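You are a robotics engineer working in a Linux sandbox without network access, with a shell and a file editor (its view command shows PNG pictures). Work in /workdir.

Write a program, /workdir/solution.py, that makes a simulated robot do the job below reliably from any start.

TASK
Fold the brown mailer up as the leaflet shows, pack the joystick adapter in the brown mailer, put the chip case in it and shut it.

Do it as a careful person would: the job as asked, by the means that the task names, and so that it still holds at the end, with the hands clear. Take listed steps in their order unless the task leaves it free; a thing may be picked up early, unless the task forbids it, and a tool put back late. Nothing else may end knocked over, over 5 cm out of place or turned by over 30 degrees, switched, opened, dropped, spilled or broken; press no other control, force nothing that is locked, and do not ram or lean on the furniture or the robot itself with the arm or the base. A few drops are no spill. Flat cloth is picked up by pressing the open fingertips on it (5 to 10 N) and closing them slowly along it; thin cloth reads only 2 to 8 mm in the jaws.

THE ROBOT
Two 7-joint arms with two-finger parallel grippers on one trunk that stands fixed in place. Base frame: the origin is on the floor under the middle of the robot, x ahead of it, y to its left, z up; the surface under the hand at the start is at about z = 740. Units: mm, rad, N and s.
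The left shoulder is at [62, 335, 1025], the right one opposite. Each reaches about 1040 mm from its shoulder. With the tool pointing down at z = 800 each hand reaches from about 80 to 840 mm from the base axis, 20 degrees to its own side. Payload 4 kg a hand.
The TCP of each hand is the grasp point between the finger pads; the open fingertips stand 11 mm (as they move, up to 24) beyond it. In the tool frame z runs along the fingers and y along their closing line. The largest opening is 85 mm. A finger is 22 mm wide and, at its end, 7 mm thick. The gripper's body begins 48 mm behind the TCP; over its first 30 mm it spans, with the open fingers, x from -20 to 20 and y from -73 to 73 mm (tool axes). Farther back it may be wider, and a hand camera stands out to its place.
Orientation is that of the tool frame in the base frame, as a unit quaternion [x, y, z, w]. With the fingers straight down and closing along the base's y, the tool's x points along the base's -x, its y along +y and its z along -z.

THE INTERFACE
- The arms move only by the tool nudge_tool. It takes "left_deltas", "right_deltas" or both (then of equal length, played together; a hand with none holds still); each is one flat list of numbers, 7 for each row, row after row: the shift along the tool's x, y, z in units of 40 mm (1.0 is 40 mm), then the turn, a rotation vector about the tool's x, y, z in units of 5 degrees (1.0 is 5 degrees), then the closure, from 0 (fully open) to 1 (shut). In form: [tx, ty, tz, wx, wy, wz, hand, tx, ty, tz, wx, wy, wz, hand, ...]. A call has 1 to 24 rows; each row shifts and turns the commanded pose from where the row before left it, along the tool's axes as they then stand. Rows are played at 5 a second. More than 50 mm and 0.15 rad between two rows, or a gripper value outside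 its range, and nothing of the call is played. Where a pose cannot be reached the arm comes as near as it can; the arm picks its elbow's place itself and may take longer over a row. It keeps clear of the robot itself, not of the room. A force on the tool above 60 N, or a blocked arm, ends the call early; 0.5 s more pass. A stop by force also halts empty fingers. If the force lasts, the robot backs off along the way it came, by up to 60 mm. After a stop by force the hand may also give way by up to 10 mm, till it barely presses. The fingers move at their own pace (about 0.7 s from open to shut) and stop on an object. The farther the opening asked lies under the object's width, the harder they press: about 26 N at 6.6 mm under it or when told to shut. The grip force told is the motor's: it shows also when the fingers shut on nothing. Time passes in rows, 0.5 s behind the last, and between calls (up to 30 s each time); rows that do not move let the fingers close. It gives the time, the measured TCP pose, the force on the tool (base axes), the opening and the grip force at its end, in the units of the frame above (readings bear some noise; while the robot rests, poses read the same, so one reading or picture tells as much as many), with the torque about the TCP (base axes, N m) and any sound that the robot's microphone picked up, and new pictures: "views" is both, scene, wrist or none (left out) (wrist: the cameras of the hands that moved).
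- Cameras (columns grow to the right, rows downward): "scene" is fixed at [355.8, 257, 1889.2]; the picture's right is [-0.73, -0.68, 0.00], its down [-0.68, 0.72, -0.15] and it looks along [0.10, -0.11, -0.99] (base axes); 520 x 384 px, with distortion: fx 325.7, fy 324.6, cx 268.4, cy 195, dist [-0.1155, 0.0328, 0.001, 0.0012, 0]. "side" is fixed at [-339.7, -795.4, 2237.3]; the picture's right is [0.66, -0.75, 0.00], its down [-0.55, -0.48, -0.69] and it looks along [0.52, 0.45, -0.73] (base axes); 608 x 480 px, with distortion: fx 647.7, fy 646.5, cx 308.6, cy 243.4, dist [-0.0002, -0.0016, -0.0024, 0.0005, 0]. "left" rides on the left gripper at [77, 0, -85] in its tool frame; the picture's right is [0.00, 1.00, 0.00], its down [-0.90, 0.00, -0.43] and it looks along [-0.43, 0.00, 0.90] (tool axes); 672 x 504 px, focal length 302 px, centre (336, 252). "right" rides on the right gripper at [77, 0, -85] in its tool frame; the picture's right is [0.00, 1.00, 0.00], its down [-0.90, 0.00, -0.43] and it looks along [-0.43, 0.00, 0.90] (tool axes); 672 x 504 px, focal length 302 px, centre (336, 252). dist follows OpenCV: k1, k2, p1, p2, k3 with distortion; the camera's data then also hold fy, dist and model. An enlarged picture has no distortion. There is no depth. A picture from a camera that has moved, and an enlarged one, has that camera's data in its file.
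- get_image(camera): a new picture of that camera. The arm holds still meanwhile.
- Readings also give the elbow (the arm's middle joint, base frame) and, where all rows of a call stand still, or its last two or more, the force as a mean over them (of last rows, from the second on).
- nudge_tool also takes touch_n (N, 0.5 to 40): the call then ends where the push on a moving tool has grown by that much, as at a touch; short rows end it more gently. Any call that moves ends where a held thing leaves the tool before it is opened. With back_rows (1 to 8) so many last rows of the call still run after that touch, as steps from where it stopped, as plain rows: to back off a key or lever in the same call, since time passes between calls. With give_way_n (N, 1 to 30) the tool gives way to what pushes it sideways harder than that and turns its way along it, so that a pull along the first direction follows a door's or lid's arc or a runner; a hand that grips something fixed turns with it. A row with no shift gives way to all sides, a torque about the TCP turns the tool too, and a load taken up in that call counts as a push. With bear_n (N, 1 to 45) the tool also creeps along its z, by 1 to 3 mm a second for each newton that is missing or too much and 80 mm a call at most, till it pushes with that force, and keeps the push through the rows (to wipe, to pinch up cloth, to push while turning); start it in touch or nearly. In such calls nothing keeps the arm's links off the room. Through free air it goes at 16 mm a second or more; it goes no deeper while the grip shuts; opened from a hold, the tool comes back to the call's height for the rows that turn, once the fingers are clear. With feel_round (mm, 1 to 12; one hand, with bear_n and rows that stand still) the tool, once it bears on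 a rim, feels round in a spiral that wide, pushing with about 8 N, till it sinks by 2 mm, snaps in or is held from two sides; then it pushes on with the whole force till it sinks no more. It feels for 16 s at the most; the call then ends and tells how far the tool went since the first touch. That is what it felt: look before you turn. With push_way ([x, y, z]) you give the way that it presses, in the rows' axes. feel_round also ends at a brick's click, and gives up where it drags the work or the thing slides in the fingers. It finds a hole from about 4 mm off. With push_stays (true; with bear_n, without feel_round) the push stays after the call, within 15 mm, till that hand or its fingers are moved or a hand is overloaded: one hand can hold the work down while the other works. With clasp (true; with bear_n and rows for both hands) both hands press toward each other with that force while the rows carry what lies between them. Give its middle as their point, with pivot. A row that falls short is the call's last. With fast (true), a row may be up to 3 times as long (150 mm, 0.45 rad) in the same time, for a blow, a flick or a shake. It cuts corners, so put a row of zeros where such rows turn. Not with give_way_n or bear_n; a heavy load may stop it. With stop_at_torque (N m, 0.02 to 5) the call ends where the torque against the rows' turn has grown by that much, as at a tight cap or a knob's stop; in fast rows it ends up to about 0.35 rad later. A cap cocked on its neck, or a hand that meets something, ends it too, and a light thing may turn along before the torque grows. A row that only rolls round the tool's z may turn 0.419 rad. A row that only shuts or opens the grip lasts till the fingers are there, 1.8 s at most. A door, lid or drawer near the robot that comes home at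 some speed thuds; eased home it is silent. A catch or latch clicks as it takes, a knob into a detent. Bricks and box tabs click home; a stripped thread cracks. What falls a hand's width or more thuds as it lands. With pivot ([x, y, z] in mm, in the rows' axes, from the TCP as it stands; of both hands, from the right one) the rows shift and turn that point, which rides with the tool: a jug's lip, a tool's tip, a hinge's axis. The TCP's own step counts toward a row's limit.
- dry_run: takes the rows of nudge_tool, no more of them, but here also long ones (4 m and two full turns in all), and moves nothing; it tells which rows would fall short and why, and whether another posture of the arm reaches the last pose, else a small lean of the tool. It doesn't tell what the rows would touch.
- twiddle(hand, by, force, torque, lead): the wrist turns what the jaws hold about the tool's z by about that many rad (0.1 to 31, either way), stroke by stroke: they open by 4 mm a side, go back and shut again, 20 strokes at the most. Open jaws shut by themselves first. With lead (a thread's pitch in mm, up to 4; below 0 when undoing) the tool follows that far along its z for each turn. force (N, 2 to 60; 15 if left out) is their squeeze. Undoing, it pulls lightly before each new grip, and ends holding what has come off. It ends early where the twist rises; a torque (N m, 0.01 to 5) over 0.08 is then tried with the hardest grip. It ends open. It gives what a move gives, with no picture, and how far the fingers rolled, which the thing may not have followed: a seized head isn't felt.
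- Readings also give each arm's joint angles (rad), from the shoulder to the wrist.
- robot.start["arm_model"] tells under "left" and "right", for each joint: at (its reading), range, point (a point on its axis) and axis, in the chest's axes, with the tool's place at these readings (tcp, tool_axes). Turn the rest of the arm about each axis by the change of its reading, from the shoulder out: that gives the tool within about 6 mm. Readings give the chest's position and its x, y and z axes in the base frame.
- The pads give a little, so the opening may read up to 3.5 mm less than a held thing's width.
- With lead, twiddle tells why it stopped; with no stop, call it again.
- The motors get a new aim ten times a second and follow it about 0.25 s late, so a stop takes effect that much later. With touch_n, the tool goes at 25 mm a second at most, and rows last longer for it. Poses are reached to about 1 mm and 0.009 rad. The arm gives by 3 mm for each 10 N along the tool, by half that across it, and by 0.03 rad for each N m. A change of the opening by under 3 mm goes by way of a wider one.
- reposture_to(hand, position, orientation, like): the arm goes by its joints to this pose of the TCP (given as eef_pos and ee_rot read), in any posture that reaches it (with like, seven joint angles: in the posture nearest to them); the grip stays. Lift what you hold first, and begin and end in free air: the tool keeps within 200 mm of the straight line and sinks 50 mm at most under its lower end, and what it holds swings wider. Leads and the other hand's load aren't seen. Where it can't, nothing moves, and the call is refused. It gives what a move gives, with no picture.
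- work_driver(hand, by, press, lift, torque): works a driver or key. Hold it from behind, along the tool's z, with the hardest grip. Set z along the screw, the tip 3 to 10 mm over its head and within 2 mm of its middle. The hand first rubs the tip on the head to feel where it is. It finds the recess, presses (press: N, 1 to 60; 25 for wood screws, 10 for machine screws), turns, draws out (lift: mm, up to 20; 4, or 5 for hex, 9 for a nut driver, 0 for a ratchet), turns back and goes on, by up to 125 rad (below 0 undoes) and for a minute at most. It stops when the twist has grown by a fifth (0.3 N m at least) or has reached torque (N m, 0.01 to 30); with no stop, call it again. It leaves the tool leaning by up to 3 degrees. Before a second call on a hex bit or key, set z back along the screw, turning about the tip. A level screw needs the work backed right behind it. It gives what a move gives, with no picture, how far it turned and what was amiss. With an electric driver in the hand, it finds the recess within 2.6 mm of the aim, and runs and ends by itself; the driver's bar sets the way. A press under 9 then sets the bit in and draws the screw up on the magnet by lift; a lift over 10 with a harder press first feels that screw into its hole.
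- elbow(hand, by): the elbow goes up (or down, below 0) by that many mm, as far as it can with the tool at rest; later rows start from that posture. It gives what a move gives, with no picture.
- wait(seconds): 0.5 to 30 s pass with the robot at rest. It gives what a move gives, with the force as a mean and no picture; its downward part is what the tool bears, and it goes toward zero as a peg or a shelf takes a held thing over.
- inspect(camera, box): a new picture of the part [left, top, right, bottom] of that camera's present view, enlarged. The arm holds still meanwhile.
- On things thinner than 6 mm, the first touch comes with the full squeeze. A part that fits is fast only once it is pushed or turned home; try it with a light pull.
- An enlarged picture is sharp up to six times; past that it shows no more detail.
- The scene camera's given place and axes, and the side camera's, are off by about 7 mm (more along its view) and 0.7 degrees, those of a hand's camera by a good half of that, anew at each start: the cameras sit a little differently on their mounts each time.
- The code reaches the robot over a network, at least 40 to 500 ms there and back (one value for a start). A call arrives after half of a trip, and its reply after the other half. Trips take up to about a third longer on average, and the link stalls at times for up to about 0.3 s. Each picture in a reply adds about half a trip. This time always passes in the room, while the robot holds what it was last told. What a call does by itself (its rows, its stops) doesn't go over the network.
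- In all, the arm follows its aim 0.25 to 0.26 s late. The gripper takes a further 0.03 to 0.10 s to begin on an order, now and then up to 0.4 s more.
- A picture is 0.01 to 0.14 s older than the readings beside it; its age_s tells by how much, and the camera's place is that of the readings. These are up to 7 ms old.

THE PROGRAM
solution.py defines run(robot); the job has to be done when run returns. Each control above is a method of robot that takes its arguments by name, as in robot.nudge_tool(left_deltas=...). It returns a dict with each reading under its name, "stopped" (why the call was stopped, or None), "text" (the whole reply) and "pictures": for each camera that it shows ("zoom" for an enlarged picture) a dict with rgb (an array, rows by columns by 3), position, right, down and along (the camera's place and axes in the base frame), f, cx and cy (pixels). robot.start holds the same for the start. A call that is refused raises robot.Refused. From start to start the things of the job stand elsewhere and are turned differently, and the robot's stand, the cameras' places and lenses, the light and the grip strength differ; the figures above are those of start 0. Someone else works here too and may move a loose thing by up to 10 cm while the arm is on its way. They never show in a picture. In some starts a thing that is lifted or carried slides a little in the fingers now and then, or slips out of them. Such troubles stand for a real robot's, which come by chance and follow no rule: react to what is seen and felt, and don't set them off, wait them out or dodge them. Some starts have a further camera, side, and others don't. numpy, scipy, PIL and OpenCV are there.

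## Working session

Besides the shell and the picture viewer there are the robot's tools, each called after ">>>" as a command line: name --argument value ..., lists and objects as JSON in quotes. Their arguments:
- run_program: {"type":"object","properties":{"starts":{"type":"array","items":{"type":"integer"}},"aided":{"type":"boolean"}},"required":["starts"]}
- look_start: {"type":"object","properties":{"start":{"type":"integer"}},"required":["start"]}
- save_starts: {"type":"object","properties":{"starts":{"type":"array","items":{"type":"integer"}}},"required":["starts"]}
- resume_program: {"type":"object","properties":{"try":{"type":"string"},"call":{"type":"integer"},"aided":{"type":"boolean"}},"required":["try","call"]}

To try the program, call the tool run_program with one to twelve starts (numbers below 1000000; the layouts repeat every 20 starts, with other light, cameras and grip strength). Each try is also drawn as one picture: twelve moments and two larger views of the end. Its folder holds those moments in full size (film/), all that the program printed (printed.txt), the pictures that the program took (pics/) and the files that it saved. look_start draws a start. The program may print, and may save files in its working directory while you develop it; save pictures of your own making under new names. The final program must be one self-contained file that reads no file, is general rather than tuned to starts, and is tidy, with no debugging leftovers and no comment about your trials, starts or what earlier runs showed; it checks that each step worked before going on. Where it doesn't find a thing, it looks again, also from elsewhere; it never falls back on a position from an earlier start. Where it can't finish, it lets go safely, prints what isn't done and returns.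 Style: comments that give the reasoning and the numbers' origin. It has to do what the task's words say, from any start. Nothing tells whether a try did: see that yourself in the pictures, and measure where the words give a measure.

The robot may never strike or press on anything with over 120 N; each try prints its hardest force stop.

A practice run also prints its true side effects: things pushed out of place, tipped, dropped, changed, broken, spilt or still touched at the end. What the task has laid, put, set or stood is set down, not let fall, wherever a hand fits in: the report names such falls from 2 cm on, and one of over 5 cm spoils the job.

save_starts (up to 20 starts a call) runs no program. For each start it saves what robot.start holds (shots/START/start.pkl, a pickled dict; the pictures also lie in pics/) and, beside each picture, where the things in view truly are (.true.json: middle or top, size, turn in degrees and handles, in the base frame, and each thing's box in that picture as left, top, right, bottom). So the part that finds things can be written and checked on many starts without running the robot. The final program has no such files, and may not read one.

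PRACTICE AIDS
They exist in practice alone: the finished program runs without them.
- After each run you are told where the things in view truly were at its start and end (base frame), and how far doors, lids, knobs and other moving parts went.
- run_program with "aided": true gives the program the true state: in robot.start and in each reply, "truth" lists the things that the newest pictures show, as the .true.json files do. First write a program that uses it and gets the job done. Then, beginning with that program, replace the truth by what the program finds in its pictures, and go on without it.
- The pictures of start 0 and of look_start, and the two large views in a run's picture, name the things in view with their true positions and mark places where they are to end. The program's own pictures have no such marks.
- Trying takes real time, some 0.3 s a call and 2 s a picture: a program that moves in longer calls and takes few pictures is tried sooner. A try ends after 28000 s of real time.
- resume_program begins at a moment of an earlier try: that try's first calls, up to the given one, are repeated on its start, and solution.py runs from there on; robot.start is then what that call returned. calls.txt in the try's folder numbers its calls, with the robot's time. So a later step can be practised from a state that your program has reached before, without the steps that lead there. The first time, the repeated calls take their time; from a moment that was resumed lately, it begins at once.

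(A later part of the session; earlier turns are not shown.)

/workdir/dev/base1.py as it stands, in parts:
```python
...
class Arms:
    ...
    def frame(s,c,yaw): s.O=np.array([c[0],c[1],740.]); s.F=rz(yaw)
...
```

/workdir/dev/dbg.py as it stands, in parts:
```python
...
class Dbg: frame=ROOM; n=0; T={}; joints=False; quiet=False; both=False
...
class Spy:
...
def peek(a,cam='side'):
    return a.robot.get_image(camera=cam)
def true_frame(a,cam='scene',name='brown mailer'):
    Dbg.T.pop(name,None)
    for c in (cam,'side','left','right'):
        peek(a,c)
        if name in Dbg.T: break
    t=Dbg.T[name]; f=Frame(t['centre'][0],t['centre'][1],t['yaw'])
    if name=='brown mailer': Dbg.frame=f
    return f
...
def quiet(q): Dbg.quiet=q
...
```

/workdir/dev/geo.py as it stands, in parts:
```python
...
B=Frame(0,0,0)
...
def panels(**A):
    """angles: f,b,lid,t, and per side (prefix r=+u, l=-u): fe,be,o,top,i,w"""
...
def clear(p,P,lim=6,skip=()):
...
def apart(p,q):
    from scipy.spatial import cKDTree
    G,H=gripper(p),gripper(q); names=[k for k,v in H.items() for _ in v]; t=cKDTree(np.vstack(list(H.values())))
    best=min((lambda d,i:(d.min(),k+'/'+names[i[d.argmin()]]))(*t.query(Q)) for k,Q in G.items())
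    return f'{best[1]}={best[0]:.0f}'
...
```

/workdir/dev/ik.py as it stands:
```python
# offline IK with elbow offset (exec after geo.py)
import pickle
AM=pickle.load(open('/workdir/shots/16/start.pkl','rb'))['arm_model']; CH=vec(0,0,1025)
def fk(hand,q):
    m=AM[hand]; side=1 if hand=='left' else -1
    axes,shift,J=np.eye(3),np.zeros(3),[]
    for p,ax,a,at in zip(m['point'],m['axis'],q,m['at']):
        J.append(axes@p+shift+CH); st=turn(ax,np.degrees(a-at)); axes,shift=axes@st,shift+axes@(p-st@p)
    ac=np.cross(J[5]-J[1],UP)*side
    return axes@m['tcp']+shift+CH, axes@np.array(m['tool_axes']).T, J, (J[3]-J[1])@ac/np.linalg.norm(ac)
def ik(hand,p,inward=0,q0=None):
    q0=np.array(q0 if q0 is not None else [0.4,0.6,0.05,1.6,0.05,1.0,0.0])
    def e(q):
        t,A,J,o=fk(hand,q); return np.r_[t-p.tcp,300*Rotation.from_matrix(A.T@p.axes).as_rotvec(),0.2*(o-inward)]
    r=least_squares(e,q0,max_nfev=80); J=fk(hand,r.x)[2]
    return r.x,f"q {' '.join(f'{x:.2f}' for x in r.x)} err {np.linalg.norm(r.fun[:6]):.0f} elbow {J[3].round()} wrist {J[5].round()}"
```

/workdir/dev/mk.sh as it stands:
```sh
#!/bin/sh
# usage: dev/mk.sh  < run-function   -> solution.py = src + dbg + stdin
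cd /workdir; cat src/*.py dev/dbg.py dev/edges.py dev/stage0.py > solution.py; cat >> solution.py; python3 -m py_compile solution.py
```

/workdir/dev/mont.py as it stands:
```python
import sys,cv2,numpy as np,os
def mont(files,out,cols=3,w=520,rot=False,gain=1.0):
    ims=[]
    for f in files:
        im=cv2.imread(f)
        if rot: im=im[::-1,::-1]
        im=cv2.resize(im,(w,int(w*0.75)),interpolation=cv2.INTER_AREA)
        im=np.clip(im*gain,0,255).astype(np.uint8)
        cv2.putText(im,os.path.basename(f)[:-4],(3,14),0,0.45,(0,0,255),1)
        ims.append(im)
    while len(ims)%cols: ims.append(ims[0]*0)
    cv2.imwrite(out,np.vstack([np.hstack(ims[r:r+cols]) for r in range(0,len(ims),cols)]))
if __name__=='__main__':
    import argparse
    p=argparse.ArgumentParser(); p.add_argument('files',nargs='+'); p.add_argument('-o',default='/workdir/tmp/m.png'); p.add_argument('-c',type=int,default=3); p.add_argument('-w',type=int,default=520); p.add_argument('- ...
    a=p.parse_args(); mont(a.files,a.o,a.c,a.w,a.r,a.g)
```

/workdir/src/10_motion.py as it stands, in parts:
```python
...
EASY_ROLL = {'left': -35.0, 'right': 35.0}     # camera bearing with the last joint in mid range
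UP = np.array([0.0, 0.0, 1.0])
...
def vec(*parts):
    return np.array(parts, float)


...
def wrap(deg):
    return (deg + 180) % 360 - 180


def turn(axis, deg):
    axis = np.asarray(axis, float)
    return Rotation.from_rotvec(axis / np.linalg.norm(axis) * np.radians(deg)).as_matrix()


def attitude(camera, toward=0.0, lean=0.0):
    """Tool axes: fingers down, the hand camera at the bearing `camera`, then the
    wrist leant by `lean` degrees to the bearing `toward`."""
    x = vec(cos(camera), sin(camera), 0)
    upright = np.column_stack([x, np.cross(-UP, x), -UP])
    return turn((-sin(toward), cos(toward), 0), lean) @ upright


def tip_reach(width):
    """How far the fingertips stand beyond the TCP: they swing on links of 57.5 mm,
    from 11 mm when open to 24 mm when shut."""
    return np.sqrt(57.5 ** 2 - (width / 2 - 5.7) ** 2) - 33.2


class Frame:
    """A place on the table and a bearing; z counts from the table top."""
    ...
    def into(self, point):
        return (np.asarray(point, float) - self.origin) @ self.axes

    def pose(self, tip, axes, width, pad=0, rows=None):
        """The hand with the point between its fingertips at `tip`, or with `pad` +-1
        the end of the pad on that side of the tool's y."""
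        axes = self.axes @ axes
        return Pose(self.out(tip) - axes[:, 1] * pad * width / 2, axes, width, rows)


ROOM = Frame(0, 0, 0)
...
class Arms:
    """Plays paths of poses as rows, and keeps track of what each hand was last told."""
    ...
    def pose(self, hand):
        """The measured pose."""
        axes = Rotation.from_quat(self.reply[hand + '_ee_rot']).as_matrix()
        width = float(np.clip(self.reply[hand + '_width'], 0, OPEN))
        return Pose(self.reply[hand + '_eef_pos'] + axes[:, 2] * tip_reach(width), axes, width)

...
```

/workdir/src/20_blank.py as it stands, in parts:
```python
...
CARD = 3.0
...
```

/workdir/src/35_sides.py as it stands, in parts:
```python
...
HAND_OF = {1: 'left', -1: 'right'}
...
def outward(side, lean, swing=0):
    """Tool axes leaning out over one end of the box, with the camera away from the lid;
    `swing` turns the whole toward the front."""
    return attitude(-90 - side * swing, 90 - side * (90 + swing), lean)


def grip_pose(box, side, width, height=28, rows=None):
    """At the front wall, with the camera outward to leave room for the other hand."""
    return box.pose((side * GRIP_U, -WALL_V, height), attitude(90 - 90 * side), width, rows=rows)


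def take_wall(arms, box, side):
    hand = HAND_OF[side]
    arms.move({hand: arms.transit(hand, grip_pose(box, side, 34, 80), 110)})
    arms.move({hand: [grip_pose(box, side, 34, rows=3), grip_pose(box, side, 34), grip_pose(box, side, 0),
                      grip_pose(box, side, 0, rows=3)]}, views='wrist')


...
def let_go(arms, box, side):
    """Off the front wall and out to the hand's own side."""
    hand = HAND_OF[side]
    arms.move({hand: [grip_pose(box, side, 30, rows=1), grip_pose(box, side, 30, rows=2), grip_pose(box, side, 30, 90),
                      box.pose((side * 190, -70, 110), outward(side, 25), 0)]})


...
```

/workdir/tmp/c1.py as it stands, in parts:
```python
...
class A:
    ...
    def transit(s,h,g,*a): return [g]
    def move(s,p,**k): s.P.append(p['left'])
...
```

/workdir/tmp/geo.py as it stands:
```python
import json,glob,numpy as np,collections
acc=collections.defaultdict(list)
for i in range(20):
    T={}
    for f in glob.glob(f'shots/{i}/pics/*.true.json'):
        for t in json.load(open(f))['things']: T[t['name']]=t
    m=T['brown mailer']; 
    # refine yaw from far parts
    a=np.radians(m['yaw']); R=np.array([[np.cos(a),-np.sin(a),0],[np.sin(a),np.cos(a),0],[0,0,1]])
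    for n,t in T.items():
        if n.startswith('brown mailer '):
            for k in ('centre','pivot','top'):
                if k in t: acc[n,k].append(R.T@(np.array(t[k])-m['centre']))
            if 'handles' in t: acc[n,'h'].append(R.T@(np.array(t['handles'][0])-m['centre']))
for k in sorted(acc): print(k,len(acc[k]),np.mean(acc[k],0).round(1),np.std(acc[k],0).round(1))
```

```bash
cd /workdir && ls runs/039_start16 runs/039_start16/pics runs/039_start16/film && tail -30 runs/039_start16/printed.txt && tail -5 runs/039_start16/calls.txt && tail -30 solution.py
```

```text
runs/039_start16:
calls.txt
film
film.png
pics
printed.txt
solution.py

runs/039_start16/film:
00_153s.png
01_155s.png
02_164s.png
03_188s.png
04_200s.png
05_212s.png
06_224s.png
07_237s.png
08_249s.png
09_282s.png
10_299s.png
11_301s.png

runs/039_start16/pics:
082_scene.json
082_scene.png
085_right.json
085_right.png
087_right.json
087_right.png
091_left.json
091_left.png
094_left.json
094_left.png
098_left.json
098_left.png
100_left.json
100_left.png
105_right.json
105_right.png
108_right.json
108_right.png
110_right.json
110_right.png
113_left.json
113_left.png
113_right.json
113_right.png
117_right.json
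117_right.png
119_right.json
119_right.png
121_right.json
121_right.png
123_right.json
123_right.png
124_right.json
124_right.png
128_right.json
128_right.png
129_right.json
129_right.png
132_left.json
132_left.png
132_right.json
132_right.png
136_left.json
136_left.png
138_left.json
138_left.png
140_left.json
140_left.png
142_left.json
142_left.png
143_side.json
143_side.png
    T  M[0. 0. 2.] y0.0 t0 bw=87 fw=90 l=-5 lW=1 lbe=90 lfe=90 liw=99 low=90 lwt=81 rbe=88 rfe=88
click, click 21.6
#35 258s r [-91.2   0.2  96.2] d[-1.2  0.2  1.2] e2 F[-0.1  0.2  0. ] w29.6 ey-163   
    T  M[-3. -0.  2.] y0.0 t0 bw=87 fw=90 l=-5 lW=1 lbe=90 lfe=90 liw=98 low=90 lwt=81 rbe=88 rfe=88
#36 262s l [190.8 -70.1 109.3] d[ 0.8 -0.1 -0.7] e0 F[-0.5 -0.2  0.6] w0.1 ey291   
#37 266s r [-44.7 -56.5  78.2] d[ 0.3 -0.  -1.8] e0 F[-0.1  0.2 -0.6] w33.5 ey-63   
#38 269s r [-44.4 -56.6  28.7] d[ 0.6 -0.1  0.7] e0 F[-0.2 -0.   0.1] w2.9 ey-53   
    T  M[-1. -0.  2.] y0.0 t0 bw=87 fw=90 l=-5 lW=1 lbe=90 lfe=90 liw=98 low=90 lwt=81 rfe=88
#39 271s r [-45.3 -57.3  28. ] d[-0.3 -0.8 -0. ] e0 F[-0.5 -0.4 -0.2] w2.9 ey-105   
    T  M[-3. -1.  2.] y0.0 t0 bw=87 fw=90 l=-5 lW=1 lbe=90 lfe=90 liw=98 low=90 lwt=81 rbe=88 rfe=88
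#40 273s l [217.4  -0.1  43.8] d[-1.  -0.1  1.1] e0 F[-0.3  0.3  0.1] w50.1 ey336   
#40 273s r [-46.9 -56.1  31.3] d[ 0.3  0.4 -0.3] e0 F[-0.1  0.2  1.6] w2.9 ey-129   
#41 275s l [179.2  -0.2  39.5] d[-0.5 -0.2 -0.2] e0 F[0.5 0.3 0.4] w50.1 ey315   
#42 279s l [31.1 -0.2 63.8] d[ 0.1 -0.2 -0.2] e0 F[-0.5 -0.5  1.8] w29.6 ey153   
#42 279s r [-44.9 -57.4  28.2] d[ 0.1 -0.9  0.2] e0 F[ 0.4 -0.2 -0.9] w2.9 ey-105   
    T  M[-2. -1.  2.] y0.0 t0 bw=87 fw=90 l=-5 lfe=90 liw=98 low=90 lwt=81 rbe=90 rfe=90 riw=10 row=90 rwt=94
#43 282s l [150.7  -0.8 136.8] d[ 0.7 -0.8  0.6] e0 F[0.6 0.2 0.2] w29.6 ey308   
#44 287s l [67.7  0.2 51.7] d[-1.6  0.2 -0.3] e0 F[-0.6  0.1  0.3] w57.4 ey146   
#45 290s l [81.3 -0.2 31.9] d[ 0.3 -0.2  0.8] e0 F[-2.6 -0.2  1.1] w30.2 ey49   
    T  M[-2. -1.  2.] y0.0 t0 bw=87 fw=90 lfe=90 liw=98 low=90 lwt=81 rbe=89 rfe=90 riw=50 row=89 rwt=98
#46 292s l [84.4 -0.4 32.3] d[ 0.3 -0.4  0.2] e0 F[-2.5 -0.4  0.4] w25.7 ey59   
#47 293s l [86.8 -0.1 34.9] d[ 0.8 -0.1  1.9] e1 F[0.7 1.2 3.9] w10.0 ey67   
    T  M[-3. -2.  2.] y0.0 t0 fw=90 lbe=90 lfe=90 liw=98 low=90 lwt=81 rbe=90 rfe=90 riw=111 row=90 rwt=69
#48 295s l [89.   0.6 34.4] d[-1.   0.6  1.4] e0 F[-2.6  0.8  3.6] w9.0 ey81   
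#49 299s l [88.7 -1.2 28.5] d[-1.3 -1.2 16.5] e0 F[ 3.3  7.  27.4] w9.4 ey78   
    T  M[-2. -1.  2.] y0.0 t0 fw=90 lbe=90 lfe=90 liw=98 low=90 lwt=81 rbe=90 rfe=90 riw=99 row=90 rwt=81
click, click 22.3
#50 301s l [91.   0.5 94.8] d[ 1.   0.5 -0.2] e0 F[-0.6 -0.7 -2. ] w29.6 ey96   
    T  M[-2. -1.  2.] y0.0 t0 fw=90 lbe=90 lfe=90 liw=98 low=90 lwt=81 rbe=90 rfe=90 riw=97 row=90 rwt=82
#51 pic    T  M[-2. -1.  2.] y0.0 t0 fw=90 lbe=90 lfe=90 liw=98 low=90 lwt=81 rbe=90 rfe=90 riw=97 row=90 rwt=82
104 293.2 s nudge_tool
105 295.0 s nudge_tool
106 299.1 s nudge_tool
107 301.0 s nudge_tool
108 301.2 s get_image
    t=Dbg.T[name]; f=Frame(t['centre'][0],t['centre'][1],t['yaw'])
    if name=='brown mailer': Dbg.frame=f
    return f
def variant(a,opts):
    t=Dbg.T['brown mailer']['centre']; L=list(EDGES); k=min(range(20),key=lambda i:np.hypot(L[i][0]-t[0],L[i][1]-t[1]))
    v=opts.get(k,list(opts.values())[0]); print('variant',v); return v
def quiet(q): Dbg.quiet=q
ARM_MODEL={'left': {'at': [0.59481, 0.55536, 1.00932, 1.44374, -0.47037, 1.39871, -2.71626], 'range': [[-3.05433, 3.05433], [-2.19911, 2.19911], [-3.05433, 3.05433], [0.03491, 2.53073], [-3.05433, 3.05433], [-2.04204, 2.04204], [-3.05433, 3.05433]], 'point': [[60.0, 330.0, -128.4], [63.0, 334.5, 0.0], [158.5, 277.6, 178.8], [252.2, 210.0, 354.7], [441.2, 289.4, 316.3], [536.3, 332.3, 298.2], [536.5, 332.1, 130.7]], 'axis': [[0.0, 0.0, -1.0], [0.5603, 0.8283, 0.0], [0.4367, -0.2954, 0.8497], [-0.2974, 0.844, 0.4463], [0.8975, 0.4065, -0.1707], [-0.4126, 0.9109, -0.0002], [0.0006, 0.0, -1.0]], 'slides': [False, False, False, False, False, False, False], 'tcp': [536.6, 332.1, -11.3], 'tool_axes': [[-1.0, 0.0, -0.0006], [0.0, 1.0, 0.0], [0.0006, 0.0, -1.0]]}, 'right': {'at': [0.19321, 0.59498, -0.48398, 1.19398, 0.26721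, 1.41354, 2.49512], 'range': [[-3.05433, 3.05433], [-2.19911, 2.19911], [-3.05433, 3.05433], [0.03491, 2.53073], [-3.05433, 3.05433], [-2.04204, 2.04204], [-3.05433, 3.05433]], 'point': [[60.0, -330.0, -128.4], [61.0, -335.3, 0.0], [178.0, -318.9, 174.2], [290.2, -291.2, 350.1], [451.0, -162.1, 319.1], [534.4, -98.9, 302.5], [534.4, -98.8, 135.1]], 'axis': [[0.0, 0.0, 1.0], [-0.192, 0.9814, 0.0], [-0.5501, -0.1076, -0.8281], [-0.548, 0.7948, 0.2608], [-0.7883, -0.595, 0.1566], [-0.6024, 0.7982, -0.0001], [-0.0001, 0.0, 1.0]], 'slides': [False, False, False, False, False, False, False], 'tcp': [534.4, -98.8, -7.0], 'tool_axes': [[-1.0, 0.0, -0.0001], [0.0, 1.0, 0.0], [0.0001, 0.0, -1.0]]}}
# table edge per layout (from the rectified scene pictures), keyed by mailer centre
EDGES={(528,219):385,(513,129):305,(605,67):375,(477,174):325,(507,218):295,(583,62):280,(546,13):375,(513,213):350,(577,237):405,(403,192):215,(453,212):270,(563,175):410,(478,192):305,(469,41):225,(530,235):350,(380,136):240,(478,65):315,(551,73):320,(516,124):325,(461,148):255}
def true_edge(box): return EDGES[min(EDGES,key=lambda k:np.hypot(k[0]-box.x,k[1]-box.y))]
def stage0(a):
    T=Dbg.T
    t=T['brown mailer']; box=Frame(*t['centre'][:2],t['yaw']); edge=true_edge(box)
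    for k in range(3):
        chip=true_frame(a,name='chip case')
        pick(a,'right',chip)
        if a.pose('right').width>30: break
    park(a,'right',Frame(max(edge+55,340),-365,-90))
    goal=work_place(edge)
    for k in range(5):
        box=true_frame(a)
        if abs(wrap(box.yaw-goal.yaw))<4 and np.hypot(box.x-goal.x,box.y-goal.y)<20: break
        slide_blank(a,box,edge)
    return box
def run(robot):
    a=Arms(Spy(robot))
    box=true_frame(a); edge=315
    fold_ends(a,box,edge)
    peek(a)
```

View /workdir/start0/pics/000_scene.png

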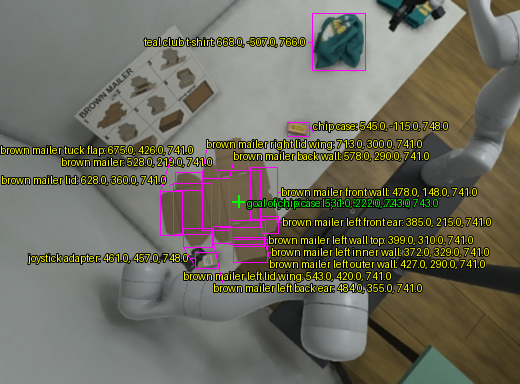

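```bash
cd /workdir && python3 dev/mont.py runs/039_start16/pics/143_side.png runs/039_start16/pics/142_left.png runs/039_start16/film/11_301s.png runs/039_start16/pics/129_right.png -c 2 -w 640; cat shots/16/pics/000_scene.true.json | head -c 3000; ls shots/16/pics
```

```text
{"time_s": 0.0, "things": [{"name": "brown mailer", "centre": [478.0, 65.0, 741.0], "size": [186.0, 113.0, 3.0], "yaw": -79.0, "tilt": 0, "foot_top_z": [740.0, 743.0], "box": [230, 175, 296, 217]}, {"name": "joystick adapter", "centre": [417.0, 369.0, 748.0], "size": [42.0, 77.0, 17.0], "yaw": 88.0, "tilt": 0, "foot_top_z": [740.0, 757.0], "box": [146, 177, 169, 205]}, {"name": "brown mailer inside", "top": [482.0, 66.0, 743.0], "size": [142.0, 86.0], "yaw": -79.0}, {"name": "chip case", "centre": [435.0, -211.0, 748.0], "size": [38.0, 76.0, 16.0], "yaw": 39.0, "tilt": 0, "foot_top_z": [740.0, 756.0], "box": [338, 221, 369, 244]}, {"name": "brown mailer right wall top", "centre": [508.0, -90.0, 741.0], "moves": "turns", "axis": [-0.98, -0.19, 0.0], "pivot": [507.0, -87.0, 741.0], "now": 0.0, "shut_open": [90.0, 0.0], "box": [316, 181, 320, 217]}, {"name": "brown mailer right inner wall", "centre": [514.0, -123.0, 741.0], "handles": [[518.0, -145.0, 741.0]], "moves": "turns", "axis": [-0.98, -0.19, 0.0], "pivot": [508.0, -93.0, 741.0], "now": 0.0, "shut_open": [90.0, 0.0], "box": [319, 181, 340, 218]}, {"name": "brown mailer right outer wall", "centre": [501.0, -57.0, 741.0], "moves": "turns", "axis": [-0.98, -0.19, 0.0], "pivot": [496.0, -27.0, 741.0], "now": -0.0, "shut_open": [90.0, 0.0], "box": [295, 179, 318, 219]}, {"name": "brown mailer right back ear", "centre": [584.0, -32.0, 741.0], "handles": [[584.0, -52.0, 741.0]], "moves": "turns", "axis": [-0.98, -0.19, 0.0], "pivot": [581.0, -7.0,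 741.0], "now": 0.0, "shut_open": [90.0, 0.0], "box": [295, 160, 313, 180]}, {"name": "brown mailer left inner wall", "centre": [442.0, 253.0, 741.0], "handles": [[438.0, 274.0, 741.0]], "moves": "turns", "axis": [0.98, 0.19, 0.0], "pivot": [448.0, 223.0, 741.0], "now": 0.0, "shut_open": [90.0, 0.0], "box": [186, 175, 210, 210]}, {"name": "brown mailer right front ear", "centre": [415.0, -64.0, 741.0], "handles": [[423.0, -83.0, 741.0]], "moves": "turns", "axis": [-0.98, -0.19, 0.0], "pivot": [409.0, -40.0, 741.0], "now": -0.0, "shut_open": [90.0, 0.0], "box": [293, 218, 311, 237]}, {"name": "brown mailer left back ear", "centre": [540.0, 194.0, 741.0], "handles": [[533.0, 212.0, 741.0]], "moves": "turns", "axis": [0.98, 0.19, 0.0], "pivot": [547.0, 170.0, 741.0], "now": 0.0, "shut_open": [90.0, 0.0], "box": [216, 157, 236, 175]}, {"name": "brown mailer left wall top", "centre": [448.0, 220.0, 741.0], "moves": "turns", "axis": [0.98, 0.19, 0.0], "pivot": [449.0, 216.0, 741.0], "now": 0.0, "shut_open": [90.0, 0.0], "box": [206, 175, 212, 210]}, {"name": "brown mailer left lid wing", "centre": [628.0, 200.0, 741.0], "handles": [[635.0, 223.0, 741.0]], "moves": "turns", "axis": [0.98, 0.19, 0.0], "pivot": [630.0, 177.0, 741.0], "now": 0.0, "shut_open": [90.0, 0.0], "box": [223, 125, 241, 156]}, {"name": "brown mailer left outer wall", "centre": [455.0, 187.0, 741.0], "moves": "turns", "axis": [0.98, 0.19, 0.0], "pivot": [460.0, 156.0, 741.0], "now": -0.0, "sh000_left.json
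000_left.png
000_left.true.json
000_right.json
000_right.png
000_right.true.json
000_scene.json
000_scene.png
000_scene.true.json
000_side.json
000_side.png
000_side.true.json
```

View /workdir/tmp/m.png

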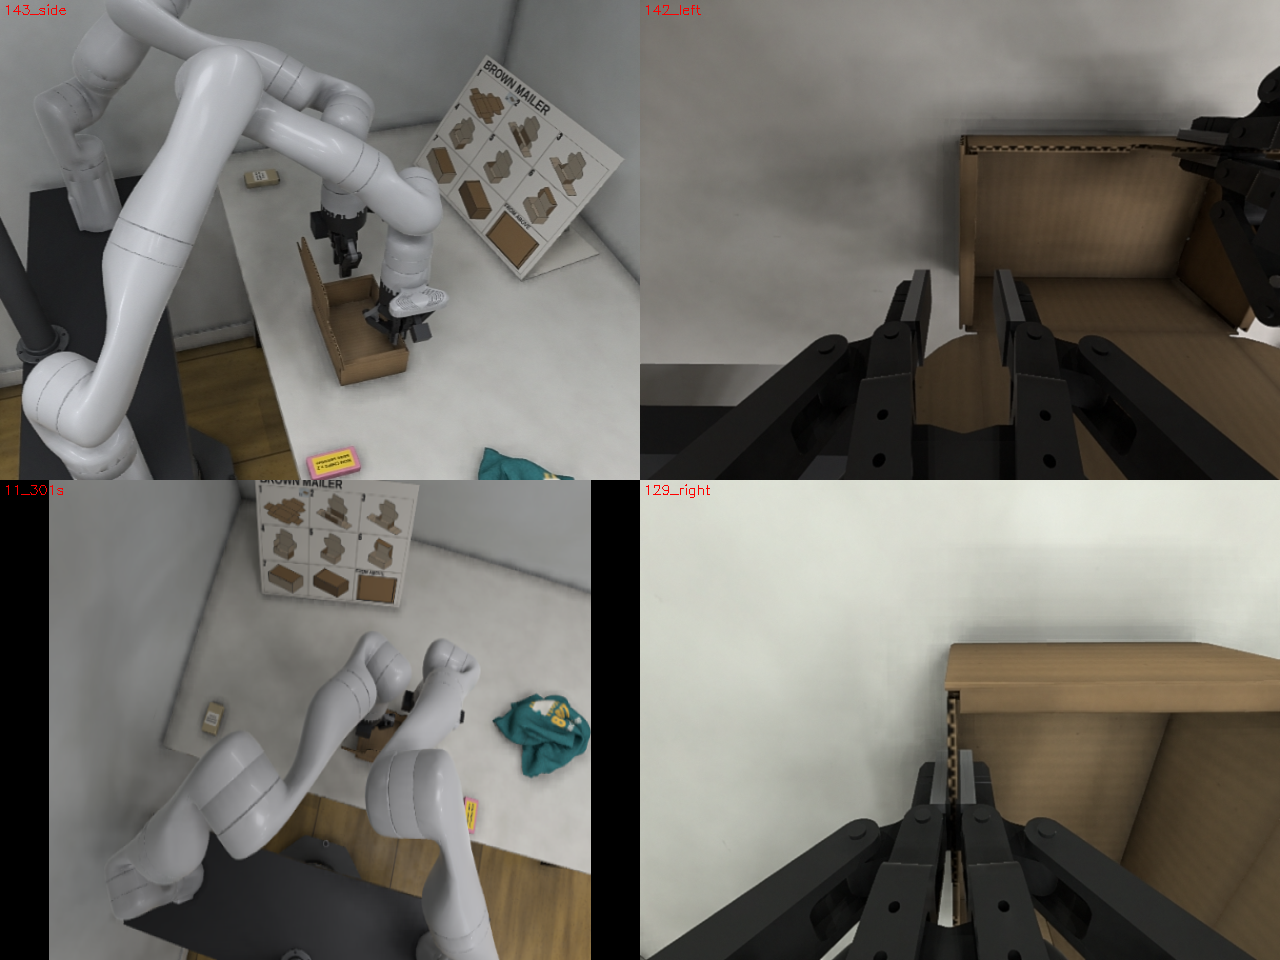

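```bash
cd /workdir && cat > src/50_items.py <<'E'


GRASP = 29.5           # TCP over an item's underside: the pads then hold its upper 10 mm


def grasp_axes(hand, item):
    """Fingers down and closing across the item, in the roll that suits the wrist."""
    camera = item.yaw + 90
    if abs(wrap(camera - EASY_ROLL[hand])) > 90:
        camera += 180
    return attitude(camera)


def holding(frame, spot, axes, width, rows=None):
    """The hand round an item whose underside has its middle at `spot`."""
    return frame.pose(spot + axes[:, 2] * (tip_reach(width) - GRASP), axes, width, rows=rows)


def pick(arms, hand, item):
    axes = grasp_axes(hand, item)

    def at(height, width, rows=None):
        return holding(ROOM, vec(item.x, item.y, height), axes, width, rows)

    arms.move({hand: arms.transit(hand, at(50, 70), 120)})
    arms.move({hand: [at(4, 70), at(0, 70, 2), at(0, 0, 1), at(0, 0, 4), at(55, 0, 3)]})


def set_down(arms, hand, frame, spot, axes, size):
    """Lowers the item till it touches, since it may have slid in the fingers, and lets go."""
    arms.move({hand: [holding(frame, spot - 5 * UP, axes, 0, 10)]}, touch_n=2.5)
    here = frame.into(arms.pose(hand).tcp + GRASP * frame.axes @ axes[:, 2])
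    here[2] = max(here[2], spot[2])
    arms.move({hand: [holding(frame, here, axes, 0, 1), holding(frame, here, axes, size + 5, 1),
                      holding(frame, here, axes, size + 5, 2),
                      holding(frame, here - 85 * axes[:, 2], axes, size + 5, 5)]}, views='wrist')


def park(arms, hand, spot):
    axes = attitude(spot.yaw + 90)
    at = vec(spot.x, spot.y, 0)
    arms.move({hand: arms.transit(hand, holding(ROOM, at + 9 * UP, axes, 0), 60)})
    set_down(arms, hand, ROOM, at, axes, 50)


def pack(arms, box, side, size):
    """Lays the held item across the box, 30 mm to the hand's own side of the middle: the
    knuckles then just clear the side wall, helped by a lean, and the fingers the other item."""
    hand, axes = HAND_OF[side], attitude(-90, 90 + 90 * side, 4)
    spot = vec(side * 30, 2, CARD)
    arms.move({hand: arms.transit(hand, holding(box, vec(side * 225, -35, 90), axes, 0), 90)
               + [holding(box, vec(side * 24, -20, 90), axes, 0), holding(box, vec(side * 24, 0, 70), axes, 0, 2),
                  holding(box, vec(side * 26, 2, 28), axes, 0, 3), holding(box, spot + 8 * UP, axes, 0, 3),
                  holding(box, spot + 8 * UP, axes, 0, 1)]}, views='wrist')
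    set_down(arms, hand, box, spot, axes, size)
    arms.move({hand: [holding(box, vec(side * 40, -25, 95), axes, size + 5), holding(box, vec(side * 225, -45, 110), axes, size + 5)]})
E
sh dev/mk.sh <<'E'
def run(robot):
    a=Arms(Spy(robot)); a.aim['right'].width=0
    box=true_frame(a,'side')
    let_go(a,box,-1)
    a.move({'left':[box.pose((110,-30,100),outward(1,0),30),box.pose((230,-40,110),outward(1,0),30)]})
    it=true_frame(a,'side','joystick adapter')
    pick(a,'left',it)
    pack(a,box,1,42)
    it=true_frame(a,'side','chip case')
    pick(a,'right',it)
    pack(a,box,-1,38)
    peek(a); peek(a,'scene')
    for n in('joystick adapter','chip case'): print(n,box.into(Dbg.T[n]['centre']),Dbg.T[n]['yaw'])
E
```

```text
(no output)
```

>>> resume_program --try "039_start16" --call 107 --aided true

```text
start 16: the program ran to its end; ended at 346 s after 19 calls; force stops 0; side effects: none; picture: runs/040_start16/film.png
truly, at the start (base frame, mm): brown mailer middle [478.0, 65.0, 741.0], turned -79.0 degrees; joystick adapter middle [417.0, 369.0, 748.0], turned 88.0 degrees; brown mailer inside top [482.0, 66.0, 743.0], turned -79.0 degrees; chip case middle [435.0, -211.0, 748.0], turned 39.0 degrees; brown mailer right wall top middle [508.0, -90.0, 741.0], turned to 0.0 degrees (shut 90.0, open 0.0); brown mailer right inner wall middle [514.0, -123.0, 741.0], turned to 0.0 degrees (shut 90.0, open 0.0); brown mailer right outer wall middle [501.0, -57.0, 741.0], turned to -0.0 degrees (shut 90.0, open 0.0); brown mailer right back ear middle [584.0, -32.0, 741.0], turned to 0.0 degrees (shut 90.0, open 0.0); brown mailer left inner wall middle [442.0, 253.0, 741.0], turned to 0.0 degrees (shut 90.0, open 0.0); brown mailer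 right front ear middle [415.0, -64.0, 741.0], turned to -0.0 degrees (shut 90.0, open 0.0); brown mailer left back ear middle [540.0, 194.0, 741.0], turned to 0.0 degrees (shut 90.0, open 0.0); brown mailer left wall top middle [448.0, 220.0, 741.0], turned to 0.0 degrees (shut 90.0, open 0.0); brown mailer left lid wing middle [628.0, 200.0, 741.0], turned to 0.0 degrees (shut 90.0, open 0.0); brown mailer left outer wall middle [455.0, 187.0, 741.0], turned to -0.0 degrees (shut 90.0, open 0.0); brown mailer right lid wing middle [668.0, -5.0, 741.0], turned to 0.0 degrees (shut 90.0, open 0.0); brown mailer back wall middle [564.0, 81.0, 741.0], turned to -0.0 degrees (shut 90.0, open 0.0)
truly, at the end (base frame, mm): brown mailer middle [481.0, -133.0, 741.0], turned 90.0 degrees; joystick adapter middle [369.0, 283.0, 748.0], turned 87.0 degrees; brown mailer inside top [477.0, -133.0, 743.0], turned 90.0 degrees; chip case middle [481.0, -162.0, 751.0], turned 90.0 degrees; brown mailer left wall top middle [481.0, -223.0, 803.0], turned to 82.9 degrees (shut 90.0, open 0.0); brown mailer right wall top middle [481.0, -43.0, 803.0], turned to 81.6 degrees (shut 90.0, open 0.0); brown mailer left lid wing middle [414.0, -237.0, 858.0], turned to 1.2 degrees (shut 90.0, open 0.0); brown mailer right lid wing middle [414.0, -28.0, 858.0], turned to 0.7 degrees (shut 90.0, open 0.0); brown mailer left front ear middle [513.0, -223.0, 771.0], turned to 89.5 degrees (shut 90.0, open 0.0); brown mailer right front ear middle [513.0, -43.0, 771.0], turned to 89.5 degrees (shut 90.0, open 0.0); brown mailer left outer wall middle [481.0, -226.0, 772.0], turned to 89.6 degrees (shut 90.0, open 0.0); brown mailer right outer wall middle [481.0, -39.0, 772.0], turned to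 89.6 degrees (shut 90.0, open 0.0); brown mailer left inner wall middle [481.0, -219.0, 773.0], turned to 96.4 degrees (shut 90.0, open 0.0); brown mailer right inner wall middle [481.0, -47.0, 774.0], turned to 97.7 degrees (shut 90.0, open 0.0); teal club t-shirt middle [618.0, -557.0, 766.0]; brown mailer front wall middle [538.0, -133.0, 772.0], turned to 89.6 degrees (shut 90.0, open 0.0)
truly, parts that move: brown mailer right wall top turns from 90 (shut) to 0 (open) degrees: 0 at the start, 0 to 98.1 on the way, 81.6 at the end; brown mailer right inner wall turns from 90 (shut) to 0 (open) degrees: 0 at the start, 0 to 112.5 on the way, 97.7 at the end; brown mailer right outer wall turns from 90 (shut) to 0 (open) degrees: -0 at the start, -0 to 90.4 on the way, 89.6 at the end; brown mailer right back ear turns from 90 (shut) to 0 (open) degrees: 0 at the start, -26.1 to 162.4 on the way, 89.5 at the end; brown mailer left inner wall turns from 90 (shut) to 0 (open) degrees: 0 at the start, 0 to 111.3 on the way, 96.4 at the end; brown mailer right front ear turns from 90 (shut) to 0 (open) degrees: -0 at the start, -31.1 to 164.8 on the way, 89.5 at the end; brown mailer left back ear turns from 90 (shut) to 0 (open) degrees: 0 at the start, -26.1 to 162.1 on the way, 89.5 at the end; brown mailer left wall top turns from 90 (shut) to 0 (open) degrees: 0 at the start, 0 to 99.3 on the way, 82.9 at the end
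#1 pic    T  M[ 481. -133.    2.] y90.0 t0 fw=90 lbe=90 lfe=90 liw=96 low=90 lwt=83 rbe=90 rfe=90 riw=98 row=90 rwt=82
#2 305s r [-189.7  -68.6  110. ] d[0.3 1.4 0. ] e0 F[ 0.4 -0.3 -0.2] w0.1 ey-357   
#3 307s l [229.5 -39.2 109.9] d[-0.5  0.8 -0.1] e0 F[0.4 0.6 0.8] w29.7 ey167   
#4 pic    T  M[0. 0. 1.] y0.0 t0 lW=1 lbe=90 lfe=90 liw=96 low=90 lwt=83 rbe=90 rfe=90 riw=98 row=90 rwt=82
#5 310s l [501.7  63.4  64.2] d[-0.3 -0.6  1. ] e1 F[ 0.5 -0.1 -0.4] w69.6 ey307   
#6 314s l [502.2  63.7  61.8] d[ 0.2 -0.3  1.3] e0 F[ 0.  -0.4 -0.1] w0.0 ey306   
#7 319s l [29.4  1.1 15.4] d[-0.2 -0.9 -1. ] e0 F[-0.5  0.2 -0.7] w0.0 ey34   
    T  M[0. 0. 1.] y0.0 t0 bw=87 fw=90 l=-5 lbe=90 liw=96 low=90 lwt=83 rbe=90 rfe=90 riw=98 row=90 rwt=82
#8 322s l [29.1  3.1  3.4] d[-0.5  1.1 -0. ] e0 F[-0.2  0.1  0.6] w0.0 ey31   
#9 325s l [22.8  3.  95.6] d[-0.3 -0.1 -0.2] e0 F[ 0.3  0.1 -0.6] w46.8 ey45   
    T  M[0. 0. 1.] y0.0 t0 bw=87 fw=90 l=-5 liw=96 lwt=83 rbe=90 rfe=90 riw=98 row=90 rwt=82 tf=8
#10 327s l [225.1 -44.7 118.7] d[0.7 0.3 0.7] e0 F[-0.5  0.1 -0.2] w46.8 ey146   
#11 pic    T  M[0. 0. 1.] y0.0 t0 lW=1 lbe=90 lfe=90 liw=96 low=90 lwt=83 rbe=90 rfe=90 riw=98 row=90 rwt=82
#12 329s r [-233.1  111.2   63.5] d[-0.1 -0.8  0.3] e0 F[-0.4 -0.6 -0.4] w70.4 ey-296   
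#13 334s r [-233.1  113.2   60.3] d[-0.1  1.2 -0.2] e0 F[ 0.3 -0.6  0.8] w38.0 ey-302   
#14 339s r [-29.3   0.9  16.7] d[ 0.3 -1.1  0.3] e0 F[0.  0.  0.5] w38.0 ey-144   
    T  M[0. 0. 1.] y0.0 t0 bw=87 fw=90 l=-5 lfe=90 liw=96 low=90 lwt=83 rbe=90 rfe=90 riw=98 row=90 rwt=82
#15 341s r [-28.7   1.2  10.4] d[ 0.9 -0.8  7. ] e0 F[-0.1 -0.   0.2] w38.0 ey-139  stopped in row 8 (right hand): the force on the tool changed by as muc 
#16 344s r [-23.5   2.3  96. ] d[-0.9  1.1  0.1] e0 F[-0.2 -0.   0.7] w43.0 ey-168   
    T  M[0. 0. 1.] y0.0 t0 bw=87 fw=90 l=-5 lW=1 lfe=90 liw=96 low=90 lwt=83 riw=98 rwt=82 tf=8
#17 346s r [-223.8  -44.7  116.6] d[ 0.7  0.3 -0.8] e0 F[ 0.  -1.1 -0.5] w43.0 ey-261   
#18 pic    T  M[0. 0. 1.] y0.0 t0 lW=1 lfe=90 liw=96 low=90 lwt=83 rbe=90 rfe=90 riw=98 row=90 rwt=82
#19 pic    T  M[0. 0. 1.] y0.0 t0 fw=90 lW=1 lfe=90 liw=96 low=90 lwt=83 rfe=90 riw=98 row=90 rwt=82
joystick adapter [416. 112.   8.] 87.0
chip case [-29.  -0.  11.] 90.0
```

```bash
cd /workdir
cat >> dev/stage0.py <<'E'
def pick_true(a,hand,name):
    for k in range(4):
        it=true_frame(a,'side',name)
        pick(a,hand,it)
        if a.pose(hand).width>30: break
E
sh dev/mk.sh <<'E'
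def run(robot):
    a=Arms(Spy(robot)); a.aim['right'].width=0
    box=true_frame(a,'side'); quiet(True)
    let_go(a,box,-1)
    a.move({'left':[box.pose((110,-30,100),outward(1,0),30),box.pose((230,-40,110),outward(1,0),30)]})
    pick_true(a,'left','joystick adapter')
    quiet(False)
    pack(a,box,1,42)
    pick_true(a,'right','chip case')
    pack(a,box,-1,38)
    box=true_frame(a,'side')
    for n in('joystick adapter','chip case'): print(n,box.into(Dbg.T[n]['centre']),Dbg.T[n]['yaw'])
    take_wall(a,box,-1)
E
cat > tmp/t1.py <<'E'
exec(open('dev/geo.py').read()); exec(open('dev/ik.py').read())
base=dict(f=90,b=87,lid=-5,fe=90,be=90,o=90,top=82,i=98)
def hinge(P):
    T=P['t'][0]; return T[:3,:3]@vec(0,227,1.5)+T[:3,3]
P=panels(t=8,**base); H=hinge(P); print(H)
hold=grip_pose(B,-1,3)
for y in(-130,-60):
  box=Frame(480,y,90); q=None
  for lean in (90,75):
    for r in (0,40,80,110):
        ax=turn((1,0,0),r)@attitude(0,0,lean)
        tip=H+vec(60,0,0)+turn((1,0,0),r)@vec(0,0,26)
        q,s=ik('left',box.pose(tip,ax,3),60,q)
        print(y,lean,r,s)
        if y==-130: p=B.pose(tip,ax,3); print('    ',clear(p,panels(t=8+r,**base),8,('t',)),apart(p,hold))
E
python3 tmp/t1.py
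```

```text
[  0.   74.9 170.9]
-130 90 0 q 0.37 1.02 0.25 2.16 -1.81 1.78 -0.03 err 0 elbow [ 396.  204. 1245.] wrist [405. 264. 937.]
      back+/bbox=111
-130 90 40 q 0.36 1.03 0.25 2.10 -1.81 1.77 -0.77 err 0 elbow [ 401.  207. 1239.] wrist [422. 264. 931.]
      back+/bbox=96
-130 90 80 q 0.35 1.08 0.24 2.06 -1.82 1.77 -1.47 err 0 elbow [ 410.  207. 1224.] wrist [430. 264. 915.]
     palm:rw=5 ilink+:rw=6 pad+/bbox=88
-130 90 110 q 0.35 1.11 0.24 2.05 -1.82 1.78 -1.97 err 0 elbow [ 416.  205. 1211.] wrist [429. 264. 902.]
     knuck+:rw=-1 ilink+:rw=-1 palm:rw=-1 pad+:lid=8 pad+:rw=8 back+:lid=8 back+:rw=8 pad-/bbox=88
-130 75 0 q 0.44 0.77 0.31 2.19 -1.77 1.48 -0.25 err 0 elbow [ 329.  209. 1325.] wrist [ 405.  252. 1023.]
      back+/bbox=112
-130 75 40 q 0.38 0.89 0.29 1.95 -1.60 1.59 -1.05 err 0 elbow [ 367.  213. 1289.] wrist [477. 252. 997.]
      back+/bbox=94
-130 75 80 q 0.34 1.07 0.27 1.78 -1.58 1.76 -1.70 err 0 elbow [ 411.  210. 1224.] wrist [515. 252. 930.]
      pad+/bbox=87
-130 75 110 q 0.34 1.21 0.25 1.74 -1.64 1.88 -2.12 err 0 elbow [ 433.  206. 1174.] wrist [510. 252. 872.]
     knuck+:rw=2 palm:rw=3 pad+:lid=8 pad-/bbox=87
-60 90 0 q 0.17 1.02 0.25 2.18 -1.60 1.78 0.03 err 0 elbow [ 414.  274. 1245.] wrist [405. 334. 937.]
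-60 90 40 q 0.17 1.03 0.25 2.12 -1.61 1.78 -0.71 err 0 elbow [ 418.  274. 1239.] wrist [422. 334. 931.]
-60 90 80 q 0.17 1.07 0.24 2.08 -1.62 1.78 -1.41 err 0 elbow [ 426.  274. 1224.] wrist [430. 334. 915.]
-60 90 110 q 0.16 1.11 0.24 2.07 -1.62 1.78 -1.91 err 0 elbow [ 433.  274. 1211.] wrist [429. 334. 902.]
-60 75 0 q 0.24 0.77 0.31 2.21 -1.58 1.52 -0.19 err 0 elbow [ 346.  264. 1327.] wrist [ 405.  322. 1023.]
-60 75 40 q 0.22 0.88 0.29 1.97 -1.45 1.63 -0.99 err 0 elbow [ 380.  265. 1290.] wrist [477. 322. 997.]
-60 75 80 q 0.19 1.07 0.26 1.80 -1.43 1.80 -1.64 err 0 elbow [ 424.  265. 1226.] wrist [515. 322. 930.]
-60 75 110 q 0.18 1.20 0.25 1.77 -1.47 1.91 -2.06 err 0 elbow [ 448.  264. 1175.] wrist [510. 322. 872.]
```

>>> resume_program --try "039_start16" --call 107 --aided true

```text
start 16: the program ran to its end; ended at 358 s after 23 calls; force stops 0; side effects: mailer front is still touched; picture: runs/041_start16/film.png
truly, at the start (base frame, mm): brown mailer middle [478.0, 65.0, 741.0], turned -79.0 degrees; joystick adapter middle [417.0, 369.0, 748.0], turned 88.0 degrees; brown mailer inside top [482.0, 66.0, 743.0], turned -79.0 degrees; chip case middle [435.0, -211.0, 748.0], turned 39.0 degrees; brown mailer right wall top middle [508.0, -90.0, 741.0], turned to 0.0 degrees (shut 90.0, open 0.0); brown mailer right inner wall middle [514.0, -123.0, 741.0], turned to 0.0 degrees (shut 90.0, open 0.0); brown mailer right outer wall middle [501.0, -57.0, 741.0], turned to -0.0 degrees (shut 90.0, open 0.0); brown mailer right back ear middle [584.0, -32.0, 741.0], turned to 0.0 degrees (shut 90.0, open 0.0); brown mailer left inner wall middle [442.0, 253.0, 741.0], turned to 0.0 degrees (shut 90.0, open 0.0); brown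 mailer right front ear middle [415.0, -64.0, 741.0], turned to -0.0 degrees (shut 90.0, open 0.0); brown mailer left back ear middle [540.0, 194.0, 741.0], turned to 0.0 degrees (shut 90.0, open 0.0); brown mailer left wall top middle [448.0, 220.0, 741.0], turned to 0.0 degrees (shut 90.0, open 0.0); brown mailer left lid wing middle [628.0, 200.0, 741.0], turned to 0.0 degrees (shut 90.0, open 0.0); brown mailer left outer wall middle [455.0, 187.0, 741.0], turned to -0.0 degrees (shut 90.0, open 0.0); brown mailer right lid wing middle [668.0, -5.0, 741.0], turned to 0.0 degrees (shut 90.0, open 0.0); brown mailer back wall middle [564.0, 81.0, 741.0], turned to -0.0 degrees (shut 90.0, open 0.0)
truly, at the end (base frame, mm): brown mailer middle [482.0, -134.0, 742.0], turned 90.0 degrees; joystick adapter middle [480.0, -105.0, 752.0], turned 90.0 degrees; brown mailer inside top [478.0, -134.0, 743.0], turned 90.0 degrees; chip case middle [481.0, -163.0, 751.0], turned 90.0 degrees; brown mailer front wall middle [539.0, -134.0, 772.0], turned to 89.6 degrees (shut 90.0, open 0.0); brown mailer left front ear middle [514.0, -224.0, 771.0], turned to 89.5 degrees (shut 90.0, open 0.0); brown mailer left inner wall middle [482.0, -221.0, 774.0], turned to 96.4 degrees (shut 90.0, open 0.0); brown mailer left wall top middle [482.0, -224.0, 803.0], turned to 82.9 degrees (shut 90.0, open 0.0); brown mailer left outer wall middle [482.0, -228.0, 773.0], turned to 89.6 degrees (shut 90.0, open 0.0); brown mailer back wall middle [424.0, -134.0, 772.0], turned to 87.1 degrees (shut 90.0, open 0.0); brown mailer right front ear middle [513.0, -44.0, 771.0], turned to 89.5 degrees (shut 90.0, open 0.0); brown mailer right inner wall middle [482.0, -48.0, 774.0], turned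 to 97.7 degrees (shut 90.0, open 0.0); brown mailer lid middle [414.0, -134.0, 857.0], turned to -5.1 degrees (shut 90.0, open 0.0); brown mailer right wall top middle [482.0, -44.0, 803.0], turned to 81.6 degrees (shut 90.0, open 0.0); brown mailer right outer wall middle [482.0, -41.0, 773.0], turned to 89.6 degrees (shut 90.0, open 0.0); brown mailer left lid wing middle [415.0, -239.0, 857.0], turned to 1.2 degrees (shut 90.0, open 0.0)
truly, parts that move: brown mailer right wall top turns from 90 (shut) to 0 (open) degrees: 0 at the start, 0 to 81.6 on the way, 81.6 at the end; brown mailer right inner wall turns from 90 (shut) to 0 (open) degrees: 0 at the start, 0 to 97.7 on the way, 97.7 at the end; brown mailer right outer wall turns from 90 (shut) to 0 (open) degrees: -0 at the start, -0 to 89.6 on the way, 89.6 at the end; brown mailer right back ear turns from 90 (shut) to 0 (open) degrees: 0 at the start, 0 to 0 on the way, 0 at the end; brown mailer left inner wall turns from 90 (shut) to 0 (open) degrees: 0 at the start, 0 to 96.4 on the way, 96.4 at the end; brown mailer right front ear turns from 90 (shut) to 0 (open) degrees: -0 at the start, -0 to 89.5 on the way, 89.5 at the end; brown mailer left back ear turns from 90 (shut) to 0 (open) degrees: 0 at the start, 0 to 89.5 on the way, 89.5 at the end; brown mailer left wall top turns from 90 (shut) to 0 (open) degrees: 0 at the start, 0 to 82.9 on the way, 82.9 at the end
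#1 pic    T  M[ 481. -133.    2.] y90.0 t0 fw=90 l=-5 lbe=90 lfe=90 liw=96 low=90 lwt=83 rfe=90 riw=98 row=90 rwt=82
#10 325s l [30.1  2.6 18.5] d[0.5 0.6 2. ] e0 F[-0.1 -0.5 -0.2] w41.9 ey34   
    T  M[0. 0. 1.] y0.0 t0 bw=87 fw=90 l=-5 lfe=90 liw=96 low=90 lwt=83 rfe=90 riw=98 row=90 rwt=82
#11 327s l [29.4  1.  10.4] d[-0.2 -1.   6.9] e0 F[-0.5  1.2 -0.7] w41.9 ey30  stopped in row 9 (left hand): the force on the tool changed by as much 
#12 330s l [23.   1.8 95.5] d[-0.5  0.8 -0.5] e1 F[-0.1 -0.5 -0.8] w46.5 ey44   
    T  M[0. 0. 1.] y0.0 t0 bw=87 fw=90 l=-5 lW=1 liw=96 lwt=83 rfe=90 riw=98 row=90 rwt=82 tf=8
#13 332s l [224.4 -45.2 117. ] d[-0.  -0.2 -1. ] e0 F[0.2 0.2 0.6] w46.5 ey150   
#14 pic    T  M[0. 0. 1.] y0.0 t0 fw=90 l=-5 lW=1 lfe=90 liw=96 low=90 lwt=83 rfe=90 riw=98 row=90 rwt=82
#15 334s r [-232.2  112.    63.6] d[ 0.8 -0.   0.4] e0 F[ 0.1 -0.1  0.5] w69.9 ey-301   
#16 338s r [-233.1  112.3   61.4] d[-0.1  0.3  0.9] e0 F[ 0.2 -0.2  0. ] w38.3 ey-297   
#17 343s r [-29.    3.1  18.5] d[0.6 1.1 2.1] e0 F[ 0.4 -0.9 -0.5] w38.3 ey-144   
    T  M[0. 0. 1.] y0.0 t0 bw=87 fw=90 l=-5 lW=1 lfe=90 liw=96 low=90 lwt=83 rfe=90 riw=98 row=90 rwt=82
#18 345s r [-29.    1.7  11. ] d[ 0.6 -0.3  7.6] e0 F[ 0.3 -0.2  0.1] w38.3 ey-143  stopped in row 7 (right hand): the force on the tool changed by as muc 
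#19 348s r [-22.9   2.1  96.2] d[ 0.2  0.4 -0.2] e0 F[ 0.1  0.3 -0.8] w42.7 ey-162   
    T  M[0. 0. 1.] y0.0 t0 bw=87 fw=90 l=-5 lW=1 lfe=90 liw=96 low=90 lwt=83 riw=98 rwt=82 tf=8
#20 351s r [-224.6  -45.4  116.3] d[-0.1 -0.4 -1.1] e0 F[ 0.4  0.3 -0.7] w42.7 ey-256   
#21 pic    T  M[0. 0. 1.] y0.0 t0 fw=90 lW=1 lfe=90 liw=96 low=90 lwt=83 rfe=90 riw=98 row=90 rwt=82
joystick adapter [29.  1. 11.] 90.0
chip case [-29.   1.  11.] 90.0
#22 354s r [-44.2 -55.8  79.6] d[ 0.8  0.7 -0.4] e0 F[-0.4  0.3 -1. ] w33.6 ey-111   
#23 358s r [-46.2 -57.4  28.7] d[-1.2 -0.9  0.7] e0 F[0.4 0.  0.7] w2.8 ey-106   
    T  M[-1. -1.  2.] y0.0 t0 bw=87 fw=90 l=-5 lW=1 lfe=90 liw=96 low=90 lwt=83 rfe=90 riw=98 row=90 rwt=82
```

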